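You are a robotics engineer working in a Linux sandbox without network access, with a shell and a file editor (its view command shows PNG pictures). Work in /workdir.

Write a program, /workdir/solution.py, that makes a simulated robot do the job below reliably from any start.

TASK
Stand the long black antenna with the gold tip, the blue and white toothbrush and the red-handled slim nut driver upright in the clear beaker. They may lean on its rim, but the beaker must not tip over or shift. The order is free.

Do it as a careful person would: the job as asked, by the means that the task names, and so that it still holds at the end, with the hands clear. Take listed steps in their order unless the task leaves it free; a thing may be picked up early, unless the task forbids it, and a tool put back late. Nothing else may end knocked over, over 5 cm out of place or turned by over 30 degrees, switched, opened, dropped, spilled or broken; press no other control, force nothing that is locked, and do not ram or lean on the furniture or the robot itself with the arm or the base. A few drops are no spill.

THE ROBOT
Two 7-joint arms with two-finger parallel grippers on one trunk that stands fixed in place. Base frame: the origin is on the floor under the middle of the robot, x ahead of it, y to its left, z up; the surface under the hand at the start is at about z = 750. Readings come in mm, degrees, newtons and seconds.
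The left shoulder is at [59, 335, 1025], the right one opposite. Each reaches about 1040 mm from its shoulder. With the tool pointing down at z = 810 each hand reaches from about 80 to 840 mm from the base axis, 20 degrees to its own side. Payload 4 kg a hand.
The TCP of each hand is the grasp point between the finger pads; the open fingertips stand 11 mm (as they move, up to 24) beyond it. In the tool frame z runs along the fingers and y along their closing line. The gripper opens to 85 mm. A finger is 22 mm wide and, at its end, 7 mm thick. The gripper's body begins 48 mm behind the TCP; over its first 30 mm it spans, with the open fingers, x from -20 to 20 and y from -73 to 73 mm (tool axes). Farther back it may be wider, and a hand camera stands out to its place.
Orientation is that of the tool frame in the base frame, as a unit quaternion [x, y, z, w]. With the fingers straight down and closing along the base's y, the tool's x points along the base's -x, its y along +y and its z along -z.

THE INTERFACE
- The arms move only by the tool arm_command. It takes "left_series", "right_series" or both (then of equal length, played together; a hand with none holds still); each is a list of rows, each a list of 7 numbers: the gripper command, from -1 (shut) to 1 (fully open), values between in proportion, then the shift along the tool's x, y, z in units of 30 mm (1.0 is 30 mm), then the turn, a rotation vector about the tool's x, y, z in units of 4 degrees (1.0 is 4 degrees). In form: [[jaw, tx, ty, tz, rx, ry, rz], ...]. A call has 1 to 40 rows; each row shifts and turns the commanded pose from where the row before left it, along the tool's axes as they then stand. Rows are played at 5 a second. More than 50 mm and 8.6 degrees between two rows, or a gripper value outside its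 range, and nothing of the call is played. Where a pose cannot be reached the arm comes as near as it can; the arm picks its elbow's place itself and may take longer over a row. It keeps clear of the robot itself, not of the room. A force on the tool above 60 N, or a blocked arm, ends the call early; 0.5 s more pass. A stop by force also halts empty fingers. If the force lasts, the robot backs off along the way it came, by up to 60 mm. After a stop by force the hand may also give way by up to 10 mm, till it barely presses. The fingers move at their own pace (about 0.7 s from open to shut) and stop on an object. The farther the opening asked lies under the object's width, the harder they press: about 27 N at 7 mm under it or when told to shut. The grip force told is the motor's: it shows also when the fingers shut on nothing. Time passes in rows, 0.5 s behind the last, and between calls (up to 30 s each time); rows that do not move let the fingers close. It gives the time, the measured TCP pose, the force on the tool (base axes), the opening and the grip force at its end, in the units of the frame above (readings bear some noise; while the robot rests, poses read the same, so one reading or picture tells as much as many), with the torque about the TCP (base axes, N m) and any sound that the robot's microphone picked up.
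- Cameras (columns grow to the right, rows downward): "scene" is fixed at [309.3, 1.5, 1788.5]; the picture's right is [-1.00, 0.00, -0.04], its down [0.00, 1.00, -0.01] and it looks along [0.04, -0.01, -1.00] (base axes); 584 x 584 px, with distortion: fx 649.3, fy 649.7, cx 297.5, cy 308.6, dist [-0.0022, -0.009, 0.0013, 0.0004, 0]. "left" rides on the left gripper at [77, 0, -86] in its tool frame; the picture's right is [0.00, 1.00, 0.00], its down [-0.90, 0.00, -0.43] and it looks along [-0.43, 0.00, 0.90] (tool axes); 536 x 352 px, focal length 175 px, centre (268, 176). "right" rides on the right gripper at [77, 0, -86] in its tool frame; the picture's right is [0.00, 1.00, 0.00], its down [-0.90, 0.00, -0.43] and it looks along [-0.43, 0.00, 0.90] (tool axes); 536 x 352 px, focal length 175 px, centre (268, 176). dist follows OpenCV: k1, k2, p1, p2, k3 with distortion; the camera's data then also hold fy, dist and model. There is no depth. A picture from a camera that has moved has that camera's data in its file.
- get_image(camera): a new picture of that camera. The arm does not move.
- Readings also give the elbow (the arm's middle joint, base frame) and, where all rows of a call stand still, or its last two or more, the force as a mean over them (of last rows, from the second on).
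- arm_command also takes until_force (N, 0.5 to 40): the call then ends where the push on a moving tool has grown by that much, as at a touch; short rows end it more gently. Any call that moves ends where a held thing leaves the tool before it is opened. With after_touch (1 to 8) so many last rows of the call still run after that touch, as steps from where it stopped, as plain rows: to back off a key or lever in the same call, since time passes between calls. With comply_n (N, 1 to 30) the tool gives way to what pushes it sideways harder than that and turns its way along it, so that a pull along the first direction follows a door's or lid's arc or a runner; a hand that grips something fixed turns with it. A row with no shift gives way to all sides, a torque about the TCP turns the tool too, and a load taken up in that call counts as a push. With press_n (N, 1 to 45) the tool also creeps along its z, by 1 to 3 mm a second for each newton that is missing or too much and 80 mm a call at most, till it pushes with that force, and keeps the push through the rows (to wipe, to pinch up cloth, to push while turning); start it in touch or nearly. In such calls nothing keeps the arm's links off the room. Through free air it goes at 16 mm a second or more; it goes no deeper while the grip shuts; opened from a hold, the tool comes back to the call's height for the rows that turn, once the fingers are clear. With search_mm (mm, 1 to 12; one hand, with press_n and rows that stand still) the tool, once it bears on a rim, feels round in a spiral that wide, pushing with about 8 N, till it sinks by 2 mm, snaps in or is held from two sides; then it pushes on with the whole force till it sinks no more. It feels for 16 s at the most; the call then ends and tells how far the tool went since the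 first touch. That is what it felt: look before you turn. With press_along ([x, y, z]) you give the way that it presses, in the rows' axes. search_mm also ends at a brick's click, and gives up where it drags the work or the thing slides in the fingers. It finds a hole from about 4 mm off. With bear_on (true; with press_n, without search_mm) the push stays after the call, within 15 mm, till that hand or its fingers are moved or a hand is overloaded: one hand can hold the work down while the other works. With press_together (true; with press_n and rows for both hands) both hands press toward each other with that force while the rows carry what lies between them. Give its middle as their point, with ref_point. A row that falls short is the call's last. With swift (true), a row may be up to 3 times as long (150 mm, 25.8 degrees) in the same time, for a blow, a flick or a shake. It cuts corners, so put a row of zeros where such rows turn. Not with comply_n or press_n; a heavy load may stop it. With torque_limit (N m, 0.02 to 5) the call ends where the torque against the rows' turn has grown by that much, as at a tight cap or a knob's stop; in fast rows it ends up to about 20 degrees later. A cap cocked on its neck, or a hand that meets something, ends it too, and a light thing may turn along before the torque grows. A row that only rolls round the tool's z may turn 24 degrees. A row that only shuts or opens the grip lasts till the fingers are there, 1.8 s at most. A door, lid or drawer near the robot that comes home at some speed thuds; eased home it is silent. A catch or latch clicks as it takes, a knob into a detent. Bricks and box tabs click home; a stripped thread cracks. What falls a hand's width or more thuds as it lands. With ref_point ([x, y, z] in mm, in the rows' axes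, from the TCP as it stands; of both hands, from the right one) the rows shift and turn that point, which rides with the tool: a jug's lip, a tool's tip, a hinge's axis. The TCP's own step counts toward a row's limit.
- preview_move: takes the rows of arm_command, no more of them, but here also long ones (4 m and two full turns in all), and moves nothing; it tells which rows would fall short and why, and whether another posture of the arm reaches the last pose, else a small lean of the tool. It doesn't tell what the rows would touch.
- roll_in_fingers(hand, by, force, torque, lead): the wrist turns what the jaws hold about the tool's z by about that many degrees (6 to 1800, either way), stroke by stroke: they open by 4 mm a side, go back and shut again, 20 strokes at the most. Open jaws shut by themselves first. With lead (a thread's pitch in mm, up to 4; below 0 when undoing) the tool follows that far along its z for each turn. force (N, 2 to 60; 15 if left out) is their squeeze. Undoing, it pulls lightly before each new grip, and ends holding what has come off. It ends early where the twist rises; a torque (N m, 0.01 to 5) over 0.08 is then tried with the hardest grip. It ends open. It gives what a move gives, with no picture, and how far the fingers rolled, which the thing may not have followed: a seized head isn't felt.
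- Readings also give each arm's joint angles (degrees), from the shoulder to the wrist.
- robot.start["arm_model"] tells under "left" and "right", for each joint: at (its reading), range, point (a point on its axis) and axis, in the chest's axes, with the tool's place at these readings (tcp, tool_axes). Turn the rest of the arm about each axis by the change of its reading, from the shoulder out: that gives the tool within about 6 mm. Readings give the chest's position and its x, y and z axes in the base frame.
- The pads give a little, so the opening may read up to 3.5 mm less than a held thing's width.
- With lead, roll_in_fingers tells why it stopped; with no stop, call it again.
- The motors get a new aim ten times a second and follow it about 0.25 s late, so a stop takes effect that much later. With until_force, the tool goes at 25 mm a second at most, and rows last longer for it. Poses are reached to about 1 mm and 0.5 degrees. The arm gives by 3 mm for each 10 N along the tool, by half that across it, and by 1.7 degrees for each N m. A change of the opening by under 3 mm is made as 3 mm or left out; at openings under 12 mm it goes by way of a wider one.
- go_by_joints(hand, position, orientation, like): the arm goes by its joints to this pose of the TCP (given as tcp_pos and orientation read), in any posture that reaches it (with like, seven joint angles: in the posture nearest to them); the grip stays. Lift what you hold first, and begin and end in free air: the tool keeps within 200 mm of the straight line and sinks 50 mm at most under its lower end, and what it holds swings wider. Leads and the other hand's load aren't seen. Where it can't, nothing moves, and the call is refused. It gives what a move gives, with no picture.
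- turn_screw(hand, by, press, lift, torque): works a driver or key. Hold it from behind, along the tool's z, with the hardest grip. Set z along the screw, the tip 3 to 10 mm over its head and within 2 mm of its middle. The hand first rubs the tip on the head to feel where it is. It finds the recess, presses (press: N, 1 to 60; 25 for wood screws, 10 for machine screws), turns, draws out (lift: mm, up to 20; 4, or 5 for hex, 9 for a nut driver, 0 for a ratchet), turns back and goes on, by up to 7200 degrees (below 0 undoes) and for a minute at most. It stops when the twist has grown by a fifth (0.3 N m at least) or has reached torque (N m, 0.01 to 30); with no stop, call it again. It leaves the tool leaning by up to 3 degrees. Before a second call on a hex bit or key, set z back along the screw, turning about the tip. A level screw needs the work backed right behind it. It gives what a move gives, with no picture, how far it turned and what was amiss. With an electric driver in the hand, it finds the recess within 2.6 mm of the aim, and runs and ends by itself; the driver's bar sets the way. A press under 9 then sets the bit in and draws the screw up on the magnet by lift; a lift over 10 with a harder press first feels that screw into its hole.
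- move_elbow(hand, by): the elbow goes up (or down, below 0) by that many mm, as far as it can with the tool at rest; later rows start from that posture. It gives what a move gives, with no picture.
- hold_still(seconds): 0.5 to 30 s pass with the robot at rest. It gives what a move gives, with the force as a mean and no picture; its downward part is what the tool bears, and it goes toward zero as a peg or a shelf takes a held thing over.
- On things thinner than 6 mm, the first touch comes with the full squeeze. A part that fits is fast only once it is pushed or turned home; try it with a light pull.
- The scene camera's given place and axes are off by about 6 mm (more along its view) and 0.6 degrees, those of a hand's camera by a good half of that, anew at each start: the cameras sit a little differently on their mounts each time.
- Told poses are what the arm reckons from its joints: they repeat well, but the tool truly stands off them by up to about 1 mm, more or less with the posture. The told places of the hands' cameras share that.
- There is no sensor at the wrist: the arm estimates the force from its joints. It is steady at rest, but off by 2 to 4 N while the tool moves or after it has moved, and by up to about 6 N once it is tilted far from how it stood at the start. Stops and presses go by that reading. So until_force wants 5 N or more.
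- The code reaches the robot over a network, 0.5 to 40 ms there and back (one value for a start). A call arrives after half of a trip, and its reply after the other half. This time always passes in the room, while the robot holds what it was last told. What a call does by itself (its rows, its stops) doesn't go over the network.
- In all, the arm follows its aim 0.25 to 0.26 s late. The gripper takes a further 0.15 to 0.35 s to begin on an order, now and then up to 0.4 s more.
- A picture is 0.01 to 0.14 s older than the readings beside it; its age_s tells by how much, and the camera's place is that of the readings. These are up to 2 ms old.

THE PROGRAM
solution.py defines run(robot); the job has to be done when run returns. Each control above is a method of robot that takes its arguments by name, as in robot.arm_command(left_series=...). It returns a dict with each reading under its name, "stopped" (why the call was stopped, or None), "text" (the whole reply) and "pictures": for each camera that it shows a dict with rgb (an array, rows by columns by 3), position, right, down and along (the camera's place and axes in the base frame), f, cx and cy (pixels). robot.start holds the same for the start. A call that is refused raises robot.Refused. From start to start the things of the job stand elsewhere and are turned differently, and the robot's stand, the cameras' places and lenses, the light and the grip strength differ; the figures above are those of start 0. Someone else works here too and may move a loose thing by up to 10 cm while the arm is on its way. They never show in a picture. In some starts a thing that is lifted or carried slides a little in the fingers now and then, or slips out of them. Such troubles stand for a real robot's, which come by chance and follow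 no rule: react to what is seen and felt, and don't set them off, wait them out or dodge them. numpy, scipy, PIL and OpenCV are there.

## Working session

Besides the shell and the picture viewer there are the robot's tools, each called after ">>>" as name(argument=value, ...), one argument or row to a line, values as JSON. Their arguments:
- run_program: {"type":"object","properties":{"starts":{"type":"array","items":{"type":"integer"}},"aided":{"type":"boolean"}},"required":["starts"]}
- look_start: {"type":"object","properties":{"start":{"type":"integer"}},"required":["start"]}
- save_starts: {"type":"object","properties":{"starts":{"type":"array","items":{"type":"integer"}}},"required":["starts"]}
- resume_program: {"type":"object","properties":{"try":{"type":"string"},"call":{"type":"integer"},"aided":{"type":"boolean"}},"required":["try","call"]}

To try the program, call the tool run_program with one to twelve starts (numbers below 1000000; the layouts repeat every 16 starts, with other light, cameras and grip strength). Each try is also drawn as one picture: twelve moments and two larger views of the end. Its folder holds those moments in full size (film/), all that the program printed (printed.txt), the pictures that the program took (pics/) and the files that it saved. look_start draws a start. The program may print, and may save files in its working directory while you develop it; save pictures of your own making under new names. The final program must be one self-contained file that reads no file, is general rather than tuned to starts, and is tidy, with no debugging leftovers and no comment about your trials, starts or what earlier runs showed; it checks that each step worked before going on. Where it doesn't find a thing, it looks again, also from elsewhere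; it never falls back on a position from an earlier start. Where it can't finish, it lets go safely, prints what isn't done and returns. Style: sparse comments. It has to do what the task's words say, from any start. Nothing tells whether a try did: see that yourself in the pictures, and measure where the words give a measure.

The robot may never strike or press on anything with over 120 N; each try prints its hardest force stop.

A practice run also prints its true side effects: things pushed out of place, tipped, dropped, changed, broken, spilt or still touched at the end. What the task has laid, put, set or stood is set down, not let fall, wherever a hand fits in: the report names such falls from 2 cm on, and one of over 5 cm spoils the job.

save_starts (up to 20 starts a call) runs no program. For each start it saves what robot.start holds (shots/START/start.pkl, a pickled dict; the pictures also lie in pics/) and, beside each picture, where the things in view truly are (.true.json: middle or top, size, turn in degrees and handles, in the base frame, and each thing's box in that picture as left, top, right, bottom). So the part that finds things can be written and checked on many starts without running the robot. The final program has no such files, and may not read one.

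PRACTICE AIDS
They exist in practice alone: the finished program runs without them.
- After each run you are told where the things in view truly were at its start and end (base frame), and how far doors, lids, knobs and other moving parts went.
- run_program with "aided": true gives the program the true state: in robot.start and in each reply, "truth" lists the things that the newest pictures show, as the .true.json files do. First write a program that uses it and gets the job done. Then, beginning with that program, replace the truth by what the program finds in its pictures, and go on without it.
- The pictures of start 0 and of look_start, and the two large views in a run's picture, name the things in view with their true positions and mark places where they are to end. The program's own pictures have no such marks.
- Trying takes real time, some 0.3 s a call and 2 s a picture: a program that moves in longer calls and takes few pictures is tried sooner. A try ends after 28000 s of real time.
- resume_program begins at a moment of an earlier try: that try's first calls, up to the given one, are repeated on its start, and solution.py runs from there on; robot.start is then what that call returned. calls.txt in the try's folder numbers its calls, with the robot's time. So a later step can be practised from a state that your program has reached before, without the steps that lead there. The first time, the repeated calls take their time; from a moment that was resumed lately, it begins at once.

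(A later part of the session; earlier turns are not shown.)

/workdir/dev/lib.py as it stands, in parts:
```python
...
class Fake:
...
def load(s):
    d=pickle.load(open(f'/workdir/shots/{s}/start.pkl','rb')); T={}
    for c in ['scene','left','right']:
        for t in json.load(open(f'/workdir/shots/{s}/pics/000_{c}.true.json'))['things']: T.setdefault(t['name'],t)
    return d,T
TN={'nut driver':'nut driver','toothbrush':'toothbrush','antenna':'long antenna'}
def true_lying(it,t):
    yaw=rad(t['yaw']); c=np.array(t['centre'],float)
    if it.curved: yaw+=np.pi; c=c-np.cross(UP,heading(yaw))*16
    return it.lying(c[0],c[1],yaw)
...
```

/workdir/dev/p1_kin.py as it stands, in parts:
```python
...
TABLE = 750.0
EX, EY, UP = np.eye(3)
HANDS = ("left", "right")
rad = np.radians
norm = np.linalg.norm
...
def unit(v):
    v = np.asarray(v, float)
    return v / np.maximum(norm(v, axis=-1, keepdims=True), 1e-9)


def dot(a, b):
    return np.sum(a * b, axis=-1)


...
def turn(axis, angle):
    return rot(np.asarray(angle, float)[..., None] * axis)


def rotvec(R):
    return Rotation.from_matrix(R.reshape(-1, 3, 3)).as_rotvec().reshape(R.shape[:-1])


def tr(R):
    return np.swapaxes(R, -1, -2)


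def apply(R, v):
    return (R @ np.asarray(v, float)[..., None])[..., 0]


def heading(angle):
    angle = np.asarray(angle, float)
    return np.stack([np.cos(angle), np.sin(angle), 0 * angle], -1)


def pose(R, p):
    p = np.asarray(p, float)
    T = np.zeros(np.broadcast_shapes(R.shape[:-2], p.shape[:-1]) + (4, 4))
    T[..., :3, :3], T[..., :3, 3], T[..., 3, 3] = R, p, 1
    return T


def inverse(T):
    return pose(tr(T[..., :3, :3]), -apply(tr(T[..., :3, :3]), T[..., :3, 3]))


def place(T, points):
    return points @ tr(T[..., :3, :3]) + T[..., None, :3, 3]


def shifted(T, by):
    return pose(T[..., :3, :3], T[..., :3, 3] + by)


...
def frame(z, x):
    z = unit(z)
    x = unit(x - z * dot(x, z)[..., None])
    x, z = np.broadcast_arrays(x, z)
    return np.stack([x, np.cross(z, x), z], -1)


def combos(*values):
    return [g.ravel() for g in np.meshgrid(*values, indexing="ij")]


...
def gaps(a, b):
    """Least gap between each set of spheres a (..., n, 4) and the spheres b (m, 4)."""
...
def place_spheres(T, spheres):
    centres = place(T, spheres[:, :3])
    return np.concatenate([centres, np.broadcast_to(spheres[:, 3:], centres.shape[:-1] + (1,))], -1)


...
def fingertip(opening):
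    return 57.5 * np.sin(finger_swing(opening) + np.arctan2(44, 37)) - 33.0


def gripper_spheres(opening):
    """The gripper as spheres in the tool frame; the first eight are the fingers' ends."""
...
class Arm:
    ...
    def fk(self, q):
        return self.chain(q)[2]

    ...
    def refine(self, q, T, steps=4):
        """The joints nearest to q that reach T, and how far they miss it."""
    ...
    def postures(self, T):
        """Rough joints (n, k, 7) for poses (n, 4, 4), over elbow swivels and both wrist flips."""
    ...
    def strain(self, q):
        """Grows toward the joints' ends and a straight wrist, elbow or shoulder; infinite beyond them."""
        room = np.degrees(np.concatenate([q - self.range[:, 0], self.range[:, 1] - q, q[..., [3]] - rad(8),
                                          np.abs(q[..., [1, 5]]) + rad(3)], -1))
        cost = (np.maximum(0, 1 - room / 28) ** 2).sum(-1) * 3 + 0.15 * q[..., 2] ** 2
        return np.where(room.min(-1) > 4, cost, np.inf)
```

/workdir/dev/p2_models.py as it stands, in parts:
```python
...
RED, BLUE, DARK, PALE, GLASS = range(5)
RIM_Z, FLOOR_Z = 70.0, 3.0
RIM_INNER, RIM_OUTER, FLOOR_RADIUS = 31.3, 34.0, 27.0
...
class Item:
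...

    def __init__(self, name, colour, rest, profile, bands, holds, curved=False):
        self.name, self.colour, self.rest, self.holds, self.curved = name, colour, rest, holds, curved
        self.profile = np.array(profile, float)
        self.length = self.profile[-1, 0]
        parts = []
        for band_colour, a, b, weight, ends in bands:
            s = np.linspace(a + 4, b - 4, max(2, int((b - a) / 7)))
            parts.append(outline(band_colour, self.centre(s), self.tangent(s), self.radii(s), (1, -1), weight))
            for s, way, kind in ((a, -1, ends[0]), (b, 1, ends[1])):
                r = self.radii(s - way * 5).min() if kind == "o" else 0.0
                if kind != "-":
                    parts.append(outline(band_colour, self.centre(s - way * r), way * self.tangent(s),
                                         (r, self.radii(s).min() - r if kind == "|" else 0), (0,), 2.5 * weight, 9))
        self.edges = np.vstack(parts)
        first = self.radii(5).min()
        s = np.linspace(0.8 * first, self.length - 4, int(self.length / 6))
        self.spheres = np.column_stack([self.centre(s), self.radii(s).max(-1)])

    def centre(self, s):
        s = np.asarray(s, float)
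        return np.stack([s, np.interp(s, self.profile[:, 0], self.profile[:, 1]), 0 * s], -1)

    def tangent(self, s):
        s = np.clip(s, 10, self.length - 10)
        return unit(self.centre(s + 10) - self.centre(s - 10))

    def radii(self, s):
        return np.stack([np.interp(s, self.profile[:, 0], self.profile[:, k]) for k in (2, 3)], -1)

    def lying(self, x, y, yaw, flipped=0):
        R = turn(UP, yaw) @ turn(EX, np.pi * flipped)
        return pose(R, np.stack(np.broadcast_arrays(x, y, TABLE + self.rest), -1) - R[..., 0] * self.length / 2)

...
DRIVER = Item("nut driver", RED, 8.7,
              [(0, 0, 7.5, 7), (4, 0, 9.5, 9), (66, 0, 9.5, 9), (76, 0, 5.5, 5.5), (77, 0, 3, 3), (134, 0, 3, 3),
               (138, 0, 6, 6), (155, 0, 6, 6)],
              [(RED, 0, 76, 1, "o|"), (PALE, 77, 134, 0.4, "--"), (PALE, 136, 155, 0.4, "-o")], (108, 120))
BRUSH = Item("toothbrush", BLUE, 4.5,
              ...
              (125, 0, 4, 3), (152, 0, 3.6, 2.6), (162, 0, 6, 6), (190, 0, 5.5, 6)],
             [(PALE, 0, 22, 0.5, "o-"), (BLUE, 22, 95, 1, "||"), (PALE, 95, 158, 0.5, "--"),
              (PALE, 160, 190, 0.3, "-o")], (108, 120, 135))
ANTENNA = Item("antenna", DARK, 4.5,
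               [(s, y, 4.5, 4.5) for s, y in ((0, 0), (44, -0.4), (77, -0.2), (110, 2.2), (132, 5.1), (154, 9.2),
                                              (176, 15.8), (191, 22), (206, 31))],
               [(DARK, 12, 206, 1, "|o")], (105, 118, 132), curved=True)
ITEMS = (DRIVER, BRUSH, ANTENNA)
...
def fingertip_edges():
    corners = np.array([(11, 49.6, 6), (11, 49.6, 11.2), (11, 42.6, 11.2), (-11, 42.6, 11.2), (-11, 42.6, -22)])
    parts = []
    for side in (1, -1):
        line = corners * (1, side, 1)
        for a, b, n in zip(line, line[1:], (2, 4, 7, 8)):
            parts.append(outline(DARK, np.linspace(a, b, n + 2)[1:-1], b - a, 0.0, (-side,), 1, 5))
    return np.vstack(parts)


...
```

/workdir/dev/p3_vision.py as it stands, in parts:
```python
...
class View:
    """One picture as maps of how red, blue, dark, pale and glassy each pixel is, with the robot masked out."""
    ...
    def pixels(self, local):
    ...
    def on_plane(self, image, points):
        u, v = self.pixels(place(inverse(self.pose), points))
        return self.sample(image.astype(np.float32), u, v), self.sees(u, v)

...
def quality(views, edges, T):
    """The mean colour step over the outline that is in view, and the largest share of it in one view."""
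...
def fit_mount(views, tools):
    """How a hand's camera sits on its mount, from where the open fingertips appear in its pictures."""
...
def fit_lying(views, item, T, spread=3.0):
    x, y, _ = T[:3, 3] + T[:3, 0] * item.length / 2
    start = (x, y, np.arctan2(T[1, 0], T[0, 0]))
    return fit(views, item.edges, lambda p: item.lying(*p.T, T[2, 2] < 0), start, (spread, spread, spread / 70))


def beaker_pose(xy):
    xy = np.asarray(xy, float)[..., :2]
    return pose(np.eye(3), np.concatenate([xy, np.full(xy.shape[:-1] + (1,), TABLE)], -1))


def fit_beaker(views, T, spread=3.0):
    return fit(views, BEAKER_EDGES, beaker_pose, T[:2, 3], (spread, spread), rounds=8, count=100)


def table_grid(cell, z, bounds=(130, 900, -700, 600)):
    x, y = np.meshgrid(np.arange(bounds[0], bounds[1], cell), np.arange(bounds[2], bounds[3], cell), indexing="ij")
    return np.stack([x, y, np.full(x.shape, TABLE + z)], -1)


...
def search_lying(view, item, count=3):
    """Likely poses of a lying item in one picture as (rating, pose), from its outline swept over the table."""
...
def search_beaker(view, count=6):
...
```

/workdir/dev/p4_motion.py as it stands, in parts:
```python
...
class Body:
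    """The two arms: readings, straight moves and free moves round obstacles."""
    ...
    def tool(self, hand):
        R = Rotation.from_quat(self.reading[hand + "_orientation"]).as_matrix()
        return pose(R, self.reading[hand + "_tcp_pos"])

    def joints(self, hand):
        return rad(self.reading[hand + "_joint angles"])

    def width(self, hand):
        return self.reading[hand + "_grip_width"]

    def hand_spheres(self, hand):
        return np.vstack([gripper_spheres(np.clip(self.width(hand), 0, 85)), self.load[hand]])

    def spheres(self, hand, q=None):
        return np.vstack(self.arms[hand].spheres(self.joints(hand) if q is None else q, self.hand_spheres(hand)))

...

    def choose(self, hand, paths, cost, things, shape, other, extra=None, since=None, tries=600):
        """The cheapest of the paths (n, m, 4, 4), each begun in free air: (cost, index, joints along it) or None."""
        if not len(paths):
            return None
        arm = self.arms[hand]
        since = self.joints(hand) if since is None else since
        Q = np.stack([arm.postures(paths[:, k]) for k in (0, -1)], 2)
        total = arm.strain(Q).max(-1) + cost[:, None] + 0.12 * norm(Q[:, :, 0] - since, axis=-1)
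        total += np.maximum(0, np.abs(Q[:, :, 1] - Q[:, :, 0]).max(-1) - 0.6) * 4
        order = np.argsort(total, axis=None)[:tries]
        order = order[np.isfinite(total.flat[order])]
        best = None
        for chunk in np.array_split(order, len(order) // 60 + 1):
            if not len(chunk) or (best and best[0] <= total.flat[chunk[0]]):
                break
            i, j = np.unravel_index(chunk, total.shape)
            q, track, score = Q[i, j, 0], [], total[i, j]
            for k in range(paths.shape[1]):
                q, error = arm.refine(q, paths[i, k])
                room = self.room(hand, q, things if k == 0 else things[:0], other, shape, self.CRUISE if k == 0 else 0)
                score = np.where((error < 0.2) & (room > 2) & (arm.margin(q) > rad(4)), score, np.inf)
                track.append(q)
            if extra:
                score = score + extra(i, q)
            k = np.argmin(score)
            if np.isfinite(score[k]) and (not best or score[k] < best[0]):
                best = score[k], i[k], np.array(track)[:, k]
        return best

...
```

```bash
cd /workdir; python3 - <<'EOF'
s=open('dev/p2_models.py').read()
s=s.replace("np.array([(11, 49.6, 6), (11, 49.6, 11.2), (11, 42.6, 11.2), (-11, 42.6, 11.2), (-11, 42.6, -22)])","np.array([(9.2, 51, 6), (9.2, 51, 10.2), (9.2, 43, 10.2), (-10, 43, 10.2), (-10, 43, -22)])")
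open('dev/p2_models.py','w').write(s)
EOF
cat > /tmp/t.py <<'EOF'
exec(open('/workdir/dev/lib.py').read())
for s in (2,5):
    d,TR=load(s); B=Body(Fake(d)); S=pickle.load(open(f'/workdir/runs/006_start{s}/shots.pkl','rb'))
    for h in HANDS:
        N=[];F=[]
        for x in S:
            if x['cam']!=h: continue
            B.reading=x['reading']; v=View(x['pic'],np.zeros((0,4))); N.append((inverse(B.tool(h))@v.told)[:3,3]); F.append((inverse(B.arms[h].fk(B.joints(h)))@v.told)[:3,3])
        print(s,h,np.mean(N,0),np.std(N,0),np.mean(F,0),np.std(F,0))
Ms=[];Ns=[]
for s in sorted(map(int,os.listdir('/workdir/shots'))):
    d,TR=load(s); B=Body(Fake(d))
    for h in HANDS:
        v=View(d['pictures'][h],np.zeros((0,4))); M,q=fit_mount([v],[B.tool(h)]); Ms.append([*M[:3,3],q,B.width(h)]); Ns.append((inverse(B.tool(h))@v.told)[:3,3])
Ms=np.array(Ms); g=Ms[:,3]>.55; print(g.sum(),Ms[g].mean(0),Ms[g].std(0),np.mean(Ns,0),np.std(Ns,0)); print(np.sort(Ms[:,3]))
EOF
python3 /tmp/t.py
```

```text
2 left [ 76.82  -0.34 -86.62] [0.42 0.3  0.19] [ 76.92  -0.09 -86.68] [0.48 0.43 0.5 ]
2 right [ 77.29   0.1  -86.  ] [0.38 0.28 0.21] [ 77.08  -0.06 -86.16] [0.61 0.42 0.23]
5 left [ 76.77  -0.28 -86.84] [0.47 0.52 0.3 ] [ 76.7   -0.28 -86.77] [0.55 0.74 0.43]
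5 right [ 77.87   0.09 -85.71] [0.57 0.56 0.16] [ 77.92   0.07 -85.62] [0.78 0.63 0.13]
58 [-0.05 -0.84 -1.5   0.74 85.17] [1.73 2.43 4.4  0.09 0.09] [ 76.88  -0.02 -86.48] [0.45 0.47 0.28]
[0.36 0.43 0.5  0.51 0.52 0.55 0.55 0.56 0.58 0.6  0.61 0.63 0.63 0.63 0.64 0.66 0.66 0.66 0.66 0.66 0.67 0.68 0.68 0.68 0.69 0.69 0.7  0.7  0.71 0.71 0.71 0.72 0.72
 0.72 0.73 0.73 0.73 0.75 0.75 0.75 0.77 0.77 0.77 0.78 0.78 0.8  0.8  0.81 0.81 0.81 0.82 0.82 0.82 0.82 0.84 0.84 0.85 0.85 0.87 0.87 0.89 0.89 0.91 0.92]
```

```bash
cd /workdir; cat > /tmp/t.py <<'EOF'
exec(open('/workdir/dev/lib.py').read())
ims=[];E=[];Ms=pickle.load(open('/workdir/dev/mounts.pkl','rb'));R={}
for s in (2,4,5,9,10,15):
    d,TR=load(s); B=Body(Fake(d)); S=pickle.load(open(f'/workdir/runs/006_start{s}/shots.pkl','rb'))
    bt=beaker_pose(TR['beaker']['centre'])
    for h in HANDS:
        V=[];Ts=[]
        for x in S:
            if x['cam']!=h: continue
            B.reading=x['reading']; V.append(View(x['pic'],np.vstack([B.spheres(k)[15:] for k in HANDS]))); Ts.append(B.tool(h)); V[-1].tag=x['tag']
        M,q=fit_mount(V,Ts); M0=Ms.pop(0)
        err=[]
        for v in V:
            v.pose=v.told@M
            if v.tag=='beaker':
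                T=fit_beaker([v],bt); err.append((T-bt)[:2,3])
            else:
                it=[i for i in ITEMS if TN[i.name]==v.tag][0]; T0=true_lying(it,TR[v.tag]); T=fit_lying([v],it,T0)
                D=inverse(T0)@T; print('    ',it.name,D[:2,3],np.degrees(D[1,0]).round(1),np.round(quality([v],it.edges,T),2))
                a,b=np.meshgrid(np.arange(-8,216,.22),np.arange(36,-14,-.22) if it.curved else np.arange(14,-14,-.22))
                P=place(T,np.stack([a,b,0*a],-1)); u,w=v.pixels(place(inverse(v.pose),P))
                R.setdefault(it.name,[]).append(cv2.remap(v.picture['rgb'],u.astype('f4'),w.astype('f4'),cv2.INTER_CUBIC))
        print(s,h,(M-M0)[:3,3],round(q,2),'|',norm(err,axis=1))
out=[]
for it in ITEMS:
    im=np.median(R[it.name],0).astype('uint8').copy(); top=36 if it.curved else 14
    for e in it.edges:
        p=e[:2]+(np.array([-e[4],e[3]])*e[6] if e[6] else e[3:5])*e[7]; cv2.circle(im,(int((p[0]+8)/.22),int((top-p[1])/.22)),2,(0,255,0),-1)
    out.append(im)
cv2.imwrite('/workdir/pics/a.png',np.vstack(out)[...,::-1])
EOF
python3 /tmp/t.py
```

```text
     toothbrush [-1.65  0.11] 0.3 [0.67 1.  ]
     antenna [-3.68 -0.19] 0.7 [0.7 1. ]
2 left [-0.02 -0.92  1.56] 0.81 | [1.86 1.66 1.24 1.04 1.13 1.4 ]
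     nut driver [-1.22  0.3 ] -0.4 [0.61 1.  ]
2 right [ 1.08 -1.05  0.34] 0.84 | [0.8  1.87 1.   1.64 0.71 1.58]
     nut driver [-2.66 -0.13] 0.3 [0.62 1.  ]
     antenna [-0.17  1.09] 0.6 [0.66 1.  ]
4 left [ 0.6  -2.24  1.17] 0.81 | [1.24 1.23 1.73 1.98]
     toothbrush [-0.07 -0.07] -0.5 [0.74 1.  ]
4 right [ 0.83 -0.27  0.22] 0.83 | [0.7  0.78 0.43 0.74 0.73 1.14]
     antenna [-2.74 -0.28] 0.3 [0.83 1.  ]
5 left [ 1.25 -0.43  0.17] 0.82 | [0.38 1.76 1.51 1.89 2.75 1.76]
     nut driver [-0.73 -1.62] 0.3 [0.55 1.  ]
     toothbrush [ 2.07 -0.39] -0.4 [0.56 1.  ]
5 right [-0.12 -1.74  0.55] 0.75 | [1.34 3.2  1.29 2.41 1.61]
     nut driver [-0.32  0.54] 0.6 [0.63 1.  ]
     antenna [-1.54  1.28] 0.5 [0.74 1.  ]
9 left [ 0.3  -0.99  1.74] 0.8 | [1.44 1.59 1.95 2.36 1.94 0.81]
     toothbrush [ 1.29 -0.59] 0.1 [0.6 1. ]
9 right [-0.25 -1.83  0.03] 0.79 | [0.79 2.11 1.55 2.41 1.36 2.34]
     nut driver [-1.41 -1.39] -0.0 [0.6 1. ]
     toothbrush [-1.41  1.17] -0.2 [0.69 1.  ]
     antenna [-1.14  1.81] 0.3 [0.68 1.  ]
10 left [-0.43 -0.43  0.71] 0.81 | [0.97 0.27 1.13 1.05 1.19 0.24]
10 right [ 0.66 -1.78  1.03] 0.77 | [0.59 1.67 0.94 1.65 1.81 2.13]
     nut driver [-0.64 -1.42] 0.1 [0.62 1.  ]
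     antenna [-1.27  0.64] 0.8 [0.66 1.  ]
15 left [-1.03 -2.13  0.4 ] 0.83 | [1.85 1.64 1.86 1.46 1.5  1.43]
     toothbrush [-0.48  0.31] -0.7 [0.72 1.  ]
15 right [ 1.37 -0.87 -0.17] 0.85 | [0.78 2.12 0.7  1.74]
```

View /workdir/pics/a.png

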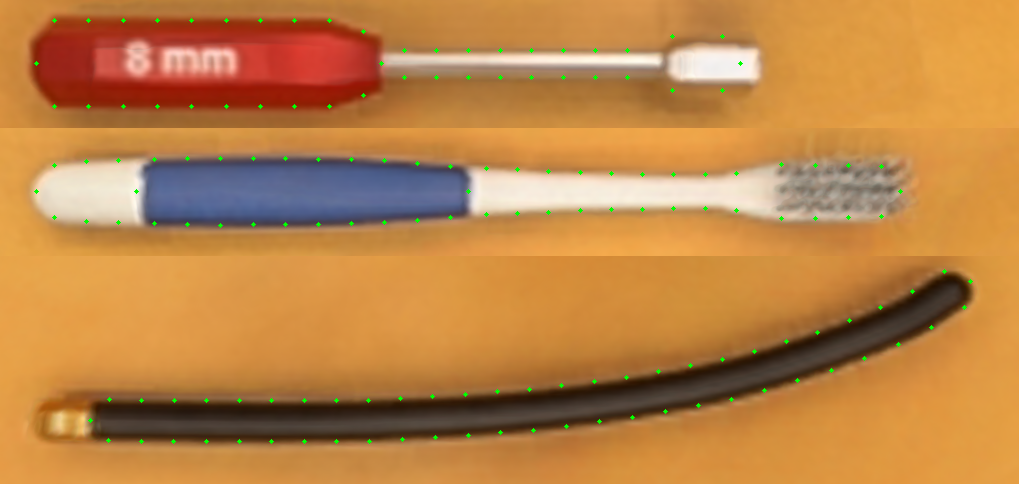

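```bash
cd /workdir; python3 - <<'EOF'
s=open('dev/p2_models.py').read()
s=s.replace("np.array([(9.2, 51, 6), (9.2, 51, 10.2), (9.2, 43, 10.2), (-10, 43, 10.2), (-10, 43, -22)])","np.array([(8.2, 51, 6), (8.2, 51, 9.8), (8.2, 43, 9.8), (-11, 43, 9.8), (-11, 43, -22)])")
s=s.replace("(66, 0, 9.5, 9), (76, 0, 5.5, 5.5), (77, 0, 3, 3), (134, 0, 3, 3),\n               (138, 0, 6, 6), (155, 0, 6, 6)]","(64, 0, 9.5, 9), (75, 0, 5.5, 5.5), (76, 0, 3, 3), (135, 0, 3, 3),\n               (139, 0, 5.7, 5.7), (156, 0, 5.7, 5.7)]")
s=s.replace('[(RED, 0, 76, 1, "o|"), (PALE, 77, 134, 0.4, "--"), (PALE, 136, 155, 0.4, "-o")]','[(RED, 0, 75, 1, "o|"), (PALE, 76, 135, 0.4, "--"), (PALE, 137, 156, 0.4, "-o")]')
s=s.replace('[(PALE, 0, 22, 0.5, "o-"), (BLUE, 22, 95, 1, "||")','[(PALE, 0, 23, 0.5, "o-"), (BLUE, 23, 95, 1, "||")')
s=s.replace("(191, 22), (206, 31))]","(191, 22), (206, 30.5))]")
open('dev/p2_models.py','w').write(s)
EOF
cat > /tmp/t.py <<'EOF'
exec(open('/workdir/dev/lib.py').read())
t0=time.time()
for s in sorted(map(int,os.listdir('/workdir/shots'))):
    d,TR=load(s); B=Body(Fake(d)); hid=np.vstack([B.spheres(k) for k in HANDS])
    V={c:View(d['pictures'][c],hid) for c in ('scene','left','right')}
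    line=f'{s:3d}'
    for it in ITEMS+(None,):
        if it: 
            T0=true_lying(it,TR[TN[it.name]]); F=[(r,c,norm((T-T0)[:2,3])) for c,v in V.items() for r,T in search_lying(v,it)]
        else:
            T0=beaker_pose(TR['beaker']['centre']); F=[(r,c,norm((T-T0)[:2,3])) for c,v in V.items() for r,T in search_beaker(v)]
        g=lambda c:max([f[0] for f in F if f[2]<35 and f[1]==c]+[0])
        bad=max([f for f in F if f[2]>=35]); good=max([f[0] for f in F if f[2]<35]+[0])
        line+=f" |{'!' if bad[0]>good else ' '}{g('scene'):.2f} {g('left'):.2f} {g('right'):.2f} x{bad[0]:.2f}{bad[1][0]}".replace('0.','.')
    print(line)
print((time.time()-t0)/32)
EOF
python3 /tmp/t.py
```

```text
  0 | .57 .53 .62 x.27r | .63 .67 .71 x.23l | .77 .76 .87 x.66l | .56 .66 .63 x.39l
  1 | .58 .66 .00 x.34r | .63 .71 .66 x.23l | .75 .87 .86 x.56s | .49 .71 .63 x.44r
  2 | .66 .55 .55 x.29r | .60 .56 .68 x.26r | .79 .77 .85 x.67r | .59 .52 .47 x.39l
  3 | .56 .69 .51 x.32r | .52 .57 .49 x.13s | .86 .88 .82 x.68s | .41 .46 .35 x.38r
  4 | .63 .54 .59 x.36r | .61 .65 .60 x.23r | .84 .69 .88 x.70r | .53 .43 .51 x.42r
  5 | .58 .67 .46 x.32r | .50 .42 .39 x.17r | .65 .78 .72 x.59l | .46 .51 .45 x.37r
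  6 | .64 .64 .62 x.28r | .68 .63 .68 x.27r | .78 .87 .84 x.64l | .58 .48 .42 x.45r
  7 | .61 .53 .61 x.30r | .64 .62 .59 x.20l | .82 .78 .82 x.60l | .58 .60 .56 x.38l
  8 | .65 .52 .47 x.35r | .60 .59 .54 x.23l | .84 .65 .82 x.70r | .46 .38 .52 x.39r
  9 | .63 .54 .61 x.31r | .41 .55 .52 x.17l | .83 .81 .82 x.60l |!.38 .00 .40 x.42r
 10 | .59 .66 .50 x.27r | .51 .64 .49 x.20r | .58 .75 .65 x.49l | .45 .56 .39 x.34r
 11 | .61 .61 .58 x.15r | .60 .66 .74 x.22r | .71 .81 .87 x.66l | .46 .43 .50 x.39l
 12 | .53 .60 .41 x.28r | .69 .68 .65 x.26r | .83 .86 .83 x.63r | .60 .53 .58 x.40r
 13 | .61 .57 .55 x.29r | .59 .59 .59 x.23r | .70 .78 .71 x.54r | .49 .64 .63 x.40l
 14 | .62 .54 .41 x.25r | .56 .62 .51 x.21r | .83 .89 .68 x.67l | .56 .61 .54 x.37r
 15 | .66 .68 .56 x.29r | .63 .70 .68 x.26r | .78 .83 .86 x.66r | .46 .61 .61 x.32s
 16 | .56 .49 .66 x.28r | .62 .67 .71 x.22r | .72 .67 .89 x.28s | .53 .62 .62 x.38r
 33 | .56 .45 .41 x.29r | .60 .51 .64 x.20r | .79 .60 .82 x.60s | .56 .45 .64 x.42r
 50 | .57 .52 .47 x.22r | .63 .54 .60 x.23r | .77 .58 .70 x.51s | .53 .43 .40 x.44l
 67 | .59 .00 .54 x.32r | .59 .67 .61 x.23l | .80 .79 .88 x.66r | .38 .51 .47 x.34l
 84 | .63 .60 .54 x.32r | .65 .68 .55 x.29l | .82 .90 .75 x.64l | .53 .44 .41 x.37r
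101 | .49 .52 .44 x.25r | .39 .38 .38 x.15r | .68 .64 .68 x.50l | .39 .39 .54 x.37l
118 | .60 .56 .66 x.32r | .58 .58 .72 x.20l | .72 .81 .92 x.29s | .49 .44 .42 x.41r
135 | .60 .56 .56 x.24r | .64 .57 .65 x.41s | .82 .68 .83 x.60r | .56 .67 .69 x.39r
152 | .71 .50 .25 x.28r | .70 .57 .66 x.23r | .83 .00 .86 x.59s | .52 .39 .59 x.39l
169 | .58 .68 .54 x.33r | .62 .62 .59 x.23l | .85 .82 .80 x.63r | .39 .49 .44 x.38r
186 | .57 .70 .56 x.22r | .59 .68 .57 x.19r | .62 .71 .72 x.51l | .42 .60 .42 x.37r
203 | .61 .73 .49 x.17r | .61 .77 .67 x.23l | .68 .80 .75 x.61l | .40 .55 .49 x.34l
220 | .52 .49 .43 x.28r | .35 .43 .37 x.15r | .71 .00 .61 x.37s | .46 .41 .38 x.36r
237 | .60 .51 .54 x.26r | .54 .56 .51 x.21l | .68 .74 .59 x.29s | .48 .47 .46 x.43r
254 | .63 .58 .58 x.35r | .57 .64 .60 x.17r | .79 .89 .83 x.67l | .54 .58 .56 x.42r
271 | .53 .68 .48 x.27r | .55 .74 .54 x.22r | .71 .86 .63 x.66l | .48 .55 .45 x.32l
9.120977126061916
```

```bash
cd /workdir; cat > dev/p5_plan.py <<'EOF'


# ---------------------------------------------------------------- planning

LIFT = 95.0
SPREAD = 24.0
RELEASE = 14.0


def beaker_spheres(beaker):
    ring = heading(rad(np.arange(0, 360, 18)))
    walls = [(*(r * d + z * UP), size) for r, z, size in ((30, 66, 5.5), (23, 50, 12), (19, 16, 13)) for d in ring]
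    return place_spheres(beaker, np.array(walls + [(0, 0, 36, 32)]))


def grown(spheres, by):
    return spheres + (0, 0, 0, by)


def short_of(gap, wanted, scale):
    return (np.maximum(0, wanted - gap) / scale) ** 2


def standing_pose(item, foot, lean, way, roll):
    """In the beaker's frame: foot on the floor, leaning toward the heading `way`; at roll 0 the bend points that way."""
    u = heading(way)
    axis = u * np.sin(lean)[..., None] + UP * np.cos(lean)[..., None]
    R = frame(axis, u)[..., [2, 0, 1]] @ turn(EX, roll)
    s = item.spheres[0, 0]
    height = FLOOR_Z + s * (np.cos(lean) + np.sin(lean))
    return pose(R, np.concatenate([foot, height[..., None]], -1) - axis * s)


def wall_gap(item, T):
    s = np.arange(4, 104, 3.0)
    centre, (wide, tall) = place(T, item.centre(s)), item.radii(s).T
    k = dot(unit(centre * (1, 1, 0)), T[..., None, :3, 1]) ** 2
    gap = np.interp(centre[..., 2], (FLOOR_Z, RIM_Z), (FLOOR_RADIUS, RIM_INNER)) - norm(centre[..., :2], axis=-1)
    above = centre[..., 2] - RIM_Z
    gap = np.where(above > 0, np.hypot(np.maximum(gap, 0), above), gap)
    return (gap - np.sqrt(wide ** 2 * k + tall ** 2 * (1 - k))).min(-1)


def lean_to_rim(item, foot, way, roll, gap):
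    lean = np.full(np.shape(way), rad(24))
    for step in rad(24) / 2 ** np.arange(1, 8):
        lean = lean + np.where(wall_gap(item, standing_pose(item, foot, lean, way, roll)) > gap, step, -step)
    return lean


def item_track(item, foot, way, roll, entry):
    """The item's poses in the beaker's frame: above the rim, on the way down, and leaning just short of the rim."""
    lean = lean_to_rim(item, foot, way, roll, 1.5)
    inside = standing_pose(item, foot, lean * entry, way, roll)
    down = [shifted(inside, inside[..., :3, 0] * d) for d in (88, 66, 46, 26, 6)]
    return np.stack(down + [shifted(standing_pose(item, foot, lean, way, roll), 2 * UP)], 1), lean


def track_cost(item, track, lean, inside):
    wall = wall_gap(item, track[:, 1:5]).min(1)
    beside = gaps(place_spheres(track, item.spheres), inside).min(1)
    cost = short_of(wall, 7, 2.5) + short_of(beside, 6, 3.5) + short_of(lean, rad(12), rad(4.5))
    return np.where((wall > 2.5) & (beside > -4), cost + short_of(rad(12), lean, rad(9)), np.inf)


def free_slots(item, inside):
    """For each heading, the best foot place and entry slant among the things that are in the beaker already."""
    ways = rad(np.arange(0, 360, 15))
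    way, out, aside, entry = combos(ways, np.arange(-12, 19, 3.0), [-16, -8, 0, 8, 16], [0.15, 0.5, 0.8])
    keep = np.hypot(out, aside) < FLOOR_RADIUS - item.radii(5).min() - 2.5
    way, out, aside, entry = way[keep], out[keep], aside[keep], entry[keep]
    foot = (heading(way) * out[:, None] + heading(way + np.pi / 2) * aside[:, None])[:, :2]
    track, lean = item_track(item, foot, way, np.full(len(way), 0 if item.curved else np.pi / 2), entry)
    cost = track_cost(item, track, lean, inside) + (aside / 9) ** 2
    best = np.argmin(cost.reshape(len(ways), -1), 1) + np.arange(len(ways)) * (len(way) // len(ways))
    best = best[np.isfinite(cost[best])]
    return foot[best], way[best], entry[best], (aside[best] / 9) ** 2


def grasp_pose(item, T, s, tilt, side):
    """Fingertips on the table astride the item, the tool tilted toward the item's foot."""
    toward = -(T[:3, :3] @ item.tangent(s))
    R = frame(toward * np.sin(tilt) - UP * np.cos(tilt), side * toward)
    tip = fingertip(8.0)
    p = place(T, item.centre([s]))[0] - R @ (0, 0, tip - item.rest)
    return pose(R, (p[0], p[1], TABLE + tip * np.cos(tilt) + 11 * np.sin(tilt)))


def camera_poses(target, azimuths, elevations, distances):
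    """Tool poses that show the target clear of the fingers, with each one's azimuth, elevation and distance."""
    azimuth, elevation, distance, roll = combos(azimuths, rad(elevations), distances, rad(np.arange(0, 360, 30)))
    view = -heading(azimuth) * np.cos(elevation)[:, None] - UP * np.sin(elevation)[:, None]
    R = frame(view, heading(azimuth)) @ turn(UP, roll)
    offset = np.array([77, 0, -86]) + distance[:, None] * unit((-0.12, 0, 1))
    return pose(R, target - apply(R, offset)), azimuth, elevation, distance


class World:
    """What is known of the table, and the plans that follow from it."""

    def __init__(self, body):
        self.body = body
        self.beaker, self.lying, self.standing = None, {}, {}
        self.cells = table_grid(10, 0, (220, 1100, -950, 950))
        self.bare = np.zeros(self.cells.shape[:2], bool)

    def note_bare(self, view):
        wood, seen = view.on_plane(view.wood, self.cells)
        self.bare |= seen & (wood > 0.5)

    def clutter(self):
        """Spheres over every part of the table that has not been seen bare, apart from the job's own things."""
        taken = cv2.morphologyEx((~self.bare).astype(np.uint8), cv2.MORPH_OPEN, np.ones((2, 2), np.uint8))
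        cells = self.cells[1::3, 1::3][cv2.dilate(taken, np.ones((2, 2), np.uint8))[1::3, 1::3] > 0]
        own = np.vstack([self.obstacles(), self.flat_things()]) * (1, 1, 0, 1) + (0, 0, TABLE, 0)
        cells = np.column_stack([cells + 42 * UP, np.full(len(cells), 28.0)])
        return cells[gaps(cells[:, None] - (0, 0, 42, 28), own) > 18]

    def upright_things(self):
        return np.vstack([np.zeros((0, 4))] + [place_spheres(self.beaker @ T, i.spheres) for i, T in self.standing.items()])

    def flat_things(self, but=None):
        return np.vstack([np.zeros((0, 4))] + [place_spheres(T, i.spheres) for i, T in self.lying.items() if i is not but])

    def obstacles(self, margin=0.0):
        if self.beaker is None:
            return np.zeros((0, 4))
        return grown(np.vstack([beaker_spheres(self.beaker), self.upright_things()]), margin)

    def parked(self, hand):
        """A posture with the hand raised at the arm's own side."""
        arm = self.body.arms[hand]
        poses = pose(frame(-UP, heading(rad(np.arange(0, 360, 30)))), (290, arm.side * 610, TABLE + 300))
        options = arm.postures(poses).reshape(-1, 7)
        return options[np.argmin(arm.strain(options) + 0.1 * np.abs(options[:, [4, 6]]).sum(1))]

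    def beside_parked(self, hand):
        return self.body.other(hand, self.parked(HANDS[1 - HANDS.index(hand)]))

    def clutter_cost(self, hand, shape, clutter):
        def cost(_, q):
            spheres = np.concatenate(self.body.arms[hand].spheres(q, shape[8:]), -2)
            return np.minimum(short_of(gaps(spheres, clutter), 12, 15), 6)
        return cost

    def grasps(self, item, hand):
        """Ways for this hand to take the lying item, best first: (cost, grasp pose, its settings, joints)."""
        T, other, found = self.lying[item], self.beside_parked(hand), []
        shape = gripper_spheres(2 * item.radii(item.holds[0])[0] + SPREAD)
        solid, flat, clutter = self.obstacles(), self.flat_things(item), self.clutter()
        for settings in zip(*combos(item.holds, rad(item.tilts), [1, -1])):
            G = grasp_pose(item, T, *settings)
            path = shifted(G, np.linspace(LIFT, 0, 6)[:, None] * UP)
            gap = min(gaps(place_spheres(path, shape), solid).min(), gaps(place_spheres(G, shape), flat) + 2)
            if gap < 2:
                continue
            cost = short_of(gap, 14, 6) + abs(settings[0] - item.best_hold) / 40 + settings[1] / rad(item.tilts[-1])
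            choice = self.body.choose(hand, path[None, [0, 3, 5]], np.array([cost]), solid[:0], shape, other,
                                      self.clutter_cost(hand, shape, clutter), self.parked(hand))
            if choice:
                found.append((choice[0], G, settings, choice[2]))
        return sorted(found, key=lambda g: g[0])

    def slots(self, item):
        return free_slots(item, place_spheres(inverse(self.beaker), self.upright_things()))

    def insertion(self, item, hand, hold, slots, since, other, near=None):
        """The best way into the beaker for an item that sits in the hand at `hold`: (cost, item track, joints)."""
        k, roll = combos(np.arange(len(slots[0])), rad(np.arange(0, 360, 15)))
        if not len(k):
            return None
        foot, way, entry, cost = (a[k] for a in slots)
        track, lean = item_track(item, foot, way, roll, entry)
        upright = self.upright_things()
        cost = cost + track_cost(item, track, lean, place_spheres(inverse(self.beaker), upright))
        cost += 1.2 * (1 - np.cos(roll)) if item.curved else item.flatness * np.cos(roll) ** 2
        track = self.beaker @ track
        for other_item, T in self.lying.items():
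            if other_item is not item:
                shape = place_spheres(grasp_pose(other_item, T, other_item.best_hold, 0, 1), gripper_spheres(35))
                cost += 0.5 * np.minimum(short_of(gaps(place_spheres(track[:, -1], item.spheres), shape), 35, 15), 6)
        tools = track @ inverse(hold)
        width = 2 * item.radii(item.best_hold)[0]
        shut, open_ = gripper_spheres(width), gripper_spheres(width + RELEASE)
        away = tools[:, -1:] @ pose(np.eye(3), -UP * np.array([[0], [25], [50]]))
        solid = self.obstacles()
        gap = np.minimum(gaps(place_spheres(tools, shut), solid).min(1), gaps(place_spheres(away, open_), solid).min(1))
        low = (place_spheres(away, open_) @ (0, 0, 1, -1)).min((1, 2)) - TABLE
        cost += short_of(gap, 20, 7) + short_of(low, 50, 25)
        wait = shifted(tools[:, 0], -70 * unit(tools[:, 0, :3, 2] * (1, 1, 0)) + 15 * UP)
        keep = np.isfinite(cost) & (gap > 5) & (low > 18)
        if near is not None:
            keep &= norm(rotvec(tr(near[:3, :3]) @ tools[:, 0, :3, :3]), axis=-1) < rad(30)
            wait = np.broadcast_to(near, wait.shape)
        paths = np.stack([wait, tools[:, 0], tools[:, 4], away[:, 2], tools[:, 5]], 1)[keep]
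        shape = np.vstack([shut, place_spheres(hold, item.spheres[::2])])
        choice = self.body.choose(hand, paths, cost[keep], solid, shape, other,
                                  self.clutter_cost(hand, shut, self.clutter()), since, near is not None)
        return choice and (choice[0], track[keep][choice[1]], choice[2])

    def plan(self, item, hands=HANDS):
        """The best hand and grasp for which there is also a way into the beaker."""
        slots, best = self.slots(item), None
        options = sorted(((*g, hand) for hand in hands for g in self.grasps(item, hand)), key=lambda g: g[0])
        for cost, G, settings, joints, hand in options:
            if best and cost + 0.5 > best[0]:
                break
            way = self.insertion(item, hand, inverse(G) @ self.lying[item], slots, joints[0], self.beside_parked(hand))
            if way and (not best or cost + way[0] < best[0]):
                best = cost + way[0], hand, settings, joints[0]
        return best

    def lookout(self, hand, target, elevations, distances, other=None, azimuth_cost=None, azimuths=None):
        """Joints that point the hand's camera at the target, or None."""
        azimuths = rad(np.arange(0, 360, 15)) if azimuths is None else azimuths
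        poses, azimuth, elevation, distance = camera_poses(target, azimuths, elevations, distances)
        cost = np.abs(np.degrees(elevation) - elevations[0]) / 25 + np.abs(distance - distances[0]) / 60
        if azimuth_cost:
            cost = cost + azimuth_cost(azimuth)
        other = self.body.other(hand) if other is None else other
        shape, solid = self.body.hand_spheres(hand), self.obstacles(20)
        spheres = place_spheres(poses, shape)
        keep = (gaps(spheres, other) > 40) & (gaps(spheres, solid) > 5) & np.isfinite(cost)
        keep &= (spheres @ (0, 0, 1, -1)).min(1) > Body.CRUISE + 5
        choice = self.body.choose(hand, poses[keep, None], cost[keep], solid, shape, grown(other, 10))
        return choice and choice[2][0]
EOF
python3 - <<'EOF'
s=open('/workdir/dev/p2_models.py').read()
s=s.replace('''    def __init__(self, name, colour, rest, profile, bands, holds, curved=False):
        self.name, self.colour, self.rest, self.holds, self.curved = name, colour, rest, holds, curved
''','''    def __init__(self, name, colour, rest, profile, bands, holds, tilts, flatness=0.0, curved=False):
        self.name, self.colour, self.rest, self.flatness, self.curved = name, colour, rest, flatness, curved
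        self.holds, self.best_hold, self.tilts = holds, holds[0], tilts
''')
s=s.replace('"-o")], (108, 120))','"-o")],\n              holds=(118, 104), tilts=(0, 12, 24))')
s=s.replace('"-o")], (108, 120, 135))','"-o")],\n             holds=(120, 106, 136), tilts=(0, 7), flatness=0.7)')
s=s.replace('"|o")], (105, 118, 132), curved=True)','"|o")], holds=(116, 102, 132), tilts=(0, 10), curved=True)')
open('/workdir/dev/p2_models.py','w').write(s)
s=open('/workdir/dev/p4_motion.py').read()
s=s.replace('''extra=None, since=None, tries=600):
        """The cheapest of the paths (n, m, 4, 4), each begun in free air: (cost, index, joints along it) or None."""''','''extra=None, since=None, stay=False):
        """The cheapest of the paths (n, m, 4, 4) as (cost, index, joints along it), or None.

        A path is entered from free air in any posture, or with `stay` in the posture `since`."""''')
s=s.replace('''        Q = np.stack([arm.postures(paths[:, k]) for k in (0, -1)], 2)
''','''        if stay:
            Q = np.broadcast_to(since, (len(paths), 7))
            Q = np.stack([Q, arm.refine(Q, paths[:, -1], 6)[0]], 1)[:, None]
        else:
            Q = np.stack([arm.postures(paths[:, k]) for k in (0, -1)], 2)
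''')
s=s.replace("[:tries]","[:1200]")
s=s.replace("room = self.room(hand, q, things if k == 0 else things[:0], other, shape, self.CRUISE if k == 0 else 0)","""airborne = k == 0 and not stay
                room = self.room(hand, q, things if airborne else things[:0], other, shape, self.CRUISE * airborne)""")
open('/workdir/dev/p4_motion.py','w').write(s)
EOF
cat > /tmp/t.py <<'EOF'
exec(open('/workdir/dev/lib.py').read())
for s in map(int,sys.argv[1:]):
    d,TR=load(s); B=Body(Fake(d)); W=World(B); hid=np.vstack([B.spheres(k) for k in HANDS])
    for c in ('scene','left','right'): W.note_bare(View(d['pictures'][c],hid))
    W.beaker=beaker_pose(TR['beaker']['centre']); W.lying={it:true_lying(it,TR[TN[it.name]]) for it in ITEMS}
    line=f'{s:2d}'; t=time.time()
    for it in ITEMS:
        p=W.plan(it)
        if not p: line+=f' | {it.name} NONE {[len(W.grasps(it,h)) for h in HANDS]}'; continue
        c,h,st,q=p; G=grasp_pose(it,W.lying[it],*st); hold=inverse(G)@W.lying[it]
        c2,track,J=W.insertion(it,h,hold,W.slots(it),q,W.beside_parked(h))
        F=track[-1]; tool=F@inverse(hold); ax=F[:3,0]
        W.standing[it]=inverse(W.beaker)@shifted(F,-2*UP); del W.lying[it]
        line+=f' | {h[0]} {c-c2:.1f}+{c2:.1f} s{st[0]} a{np.degrees(st[1]):.0f} {"dn" if st[2]>0 else "up"} lean{np.degrees(np.arccos(ax[2])):.0f}@{np.degrees(np.arctan2(ax[1],ax[0])):.0f} from{np.degrees(np.arctan2(-tool[1,2],-tool[0,2])):.0f} b{np.degrees(np.arccos(-tool[2,2])):.0f}'
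    print(line,f'{time.time()-t:.0f}s')
EOF
export OMP_NUM_THREADS=1 OPENBLAS_NUM_THREADS=1; (python3 /tmp/t.py 0 1 2 3 4 5 6 7 > /tmp/o1 2>&1 & python3 /tmp/t.py 8 9 10 11 12 13 14 15 > /tmp/o2 2>&1; wait); cat /tmp/o1 /tmp/o2
```

```text
 0 | r 0.3+0.4 s118 a0 dn lean12@135 from-60 b79 | l 0.4+1.1 s120 a0 up lean10@-60 from60 b85 | l 0.7+0.8 s132 a0 up lean12@15 from76 b96 10s
 1 | l 0.4+0.4 s118 a0 dn lean12@-105 from75 b78 | r 0.4+2.3 s120 a0 up lean10@45 from-45 b90 | l 1.6+2.2 s116 a10 dn lean12@120 from-153 b81 16s
 2 | r 0.4+0.4 s118 a0 up lean12@75 from-74 b80 | r 0.4+1.4 s120 a0 up lean10@-135 from-60 b93 | l 0.7+4.3 s132 a0 up lean10@-15 from45 b95 11s
 3 | l 0.4+0.2 s118 a0 up lean12@-75 from105 b78 | r 1.4+0.6 s120 a7 up lean12@90 from105 b94 | r 1.8+1.5 s116 a10 up lean11@135 from-138 b80 18s
 4 | l 0.3+0.3 s118 a0 up lean12@-120 from75 b79 | r 1.5+1.1 s106 a0 up lean10@15 from135 b85 | r 0.4+0.7 s116 a0 up lean12@90 from165 b93 6s
 5 | l 0.3+0.3 s118 a0 up lean12@-105 from75 b78 | l 0.3+1.5 s120 a0 up lean10@120 from45 b93 | l 0.5+1.1 s116 a0 up lean10@-15 from60 b92 11s
 6 | r 0.3+0.3 s118 a0 dn lean12@-30 from150 b78 | l 0.3+1.2 s120 a0 up lean10@165 from90 b93 | l 0.4+1.5 s116 a0 up lean11@45 from120 b93 8s
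 7 | r 0.8+0.4 s118 a12 up lean12@75 from-73 b68 | r 0.8+1.4 s136 a0 up lean10@-120 from-60 b95 | l 1.3+1.8 s116 a10 up lean11@0 from43 b88 12s
 8 | l 0.4+0.2 s118 a0 up lean12@-15 from-164 b80 | r 0.4+1.0 s120 a0 up lean10@150 from-90 b85 | l 0.8+1.8 s132 a0 up lean11@45 from105 b96 9s
 9 | r 0.4+0.4 s118 a0 dn lean12@-60 from120 b78 | l 0.3+1.2 s120 a0 up lean10@165 from45 b85 | l 0.4+1.4 s116 a0 up lean11@15 from90 b93 9s
10 | r 0.4+0.3 s118 a0 dn lean12@105 from-75 b78 | r 0.8+1.3 s136 a0 up lean10@-120 from-60 b95 | l 1.7+1.2 s116 a0 up lean12@-30 from45 b93 14s
11 | l 0.4+0.3 s118 a0 up lean12@-75 from74 b80 | r 5.5+0.5 s120 a7 up lean12@105 from120 b94 | l 0.4+2.2 s116 a0 up lean11@0 from75 b93 14s
12 | r 0.4+0.4 s118 a0 dn lean12@-45 from120 b79 | l 0.4+1.3 s120 a0 dn lean11@180 from46 b82 | l 0.6+1.8 s116 a0 up lean11@15 from90 b93 11s
13 | r 0.9+0.3 s118 a0 dn lean12@120 from-60 b78 | l 0.4+1.0 s120 a0 up lean10@-75 from45 b85 | l 0.3+0.7 s116 a0 up lean12@0 from75 b93 7s
14 | l 0.4+0.3 s118 a0 dn lean12@-135 from45 b78 | r 0.3+1.2 s120 a0 up lean10@60 from-60 b85 | l 0.4+3.8 s116 a0 up lean11@-60 from30 b90 16s
15 | l 0.4+0.3 s118 a0 up lean12@-105 from44 b80 | l 0.4+1.5 s120 a0 up lean10@120 from45 b93 | l 0.4+1.2 s116 a0 up lean10@-15 from60 b92 9s
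```

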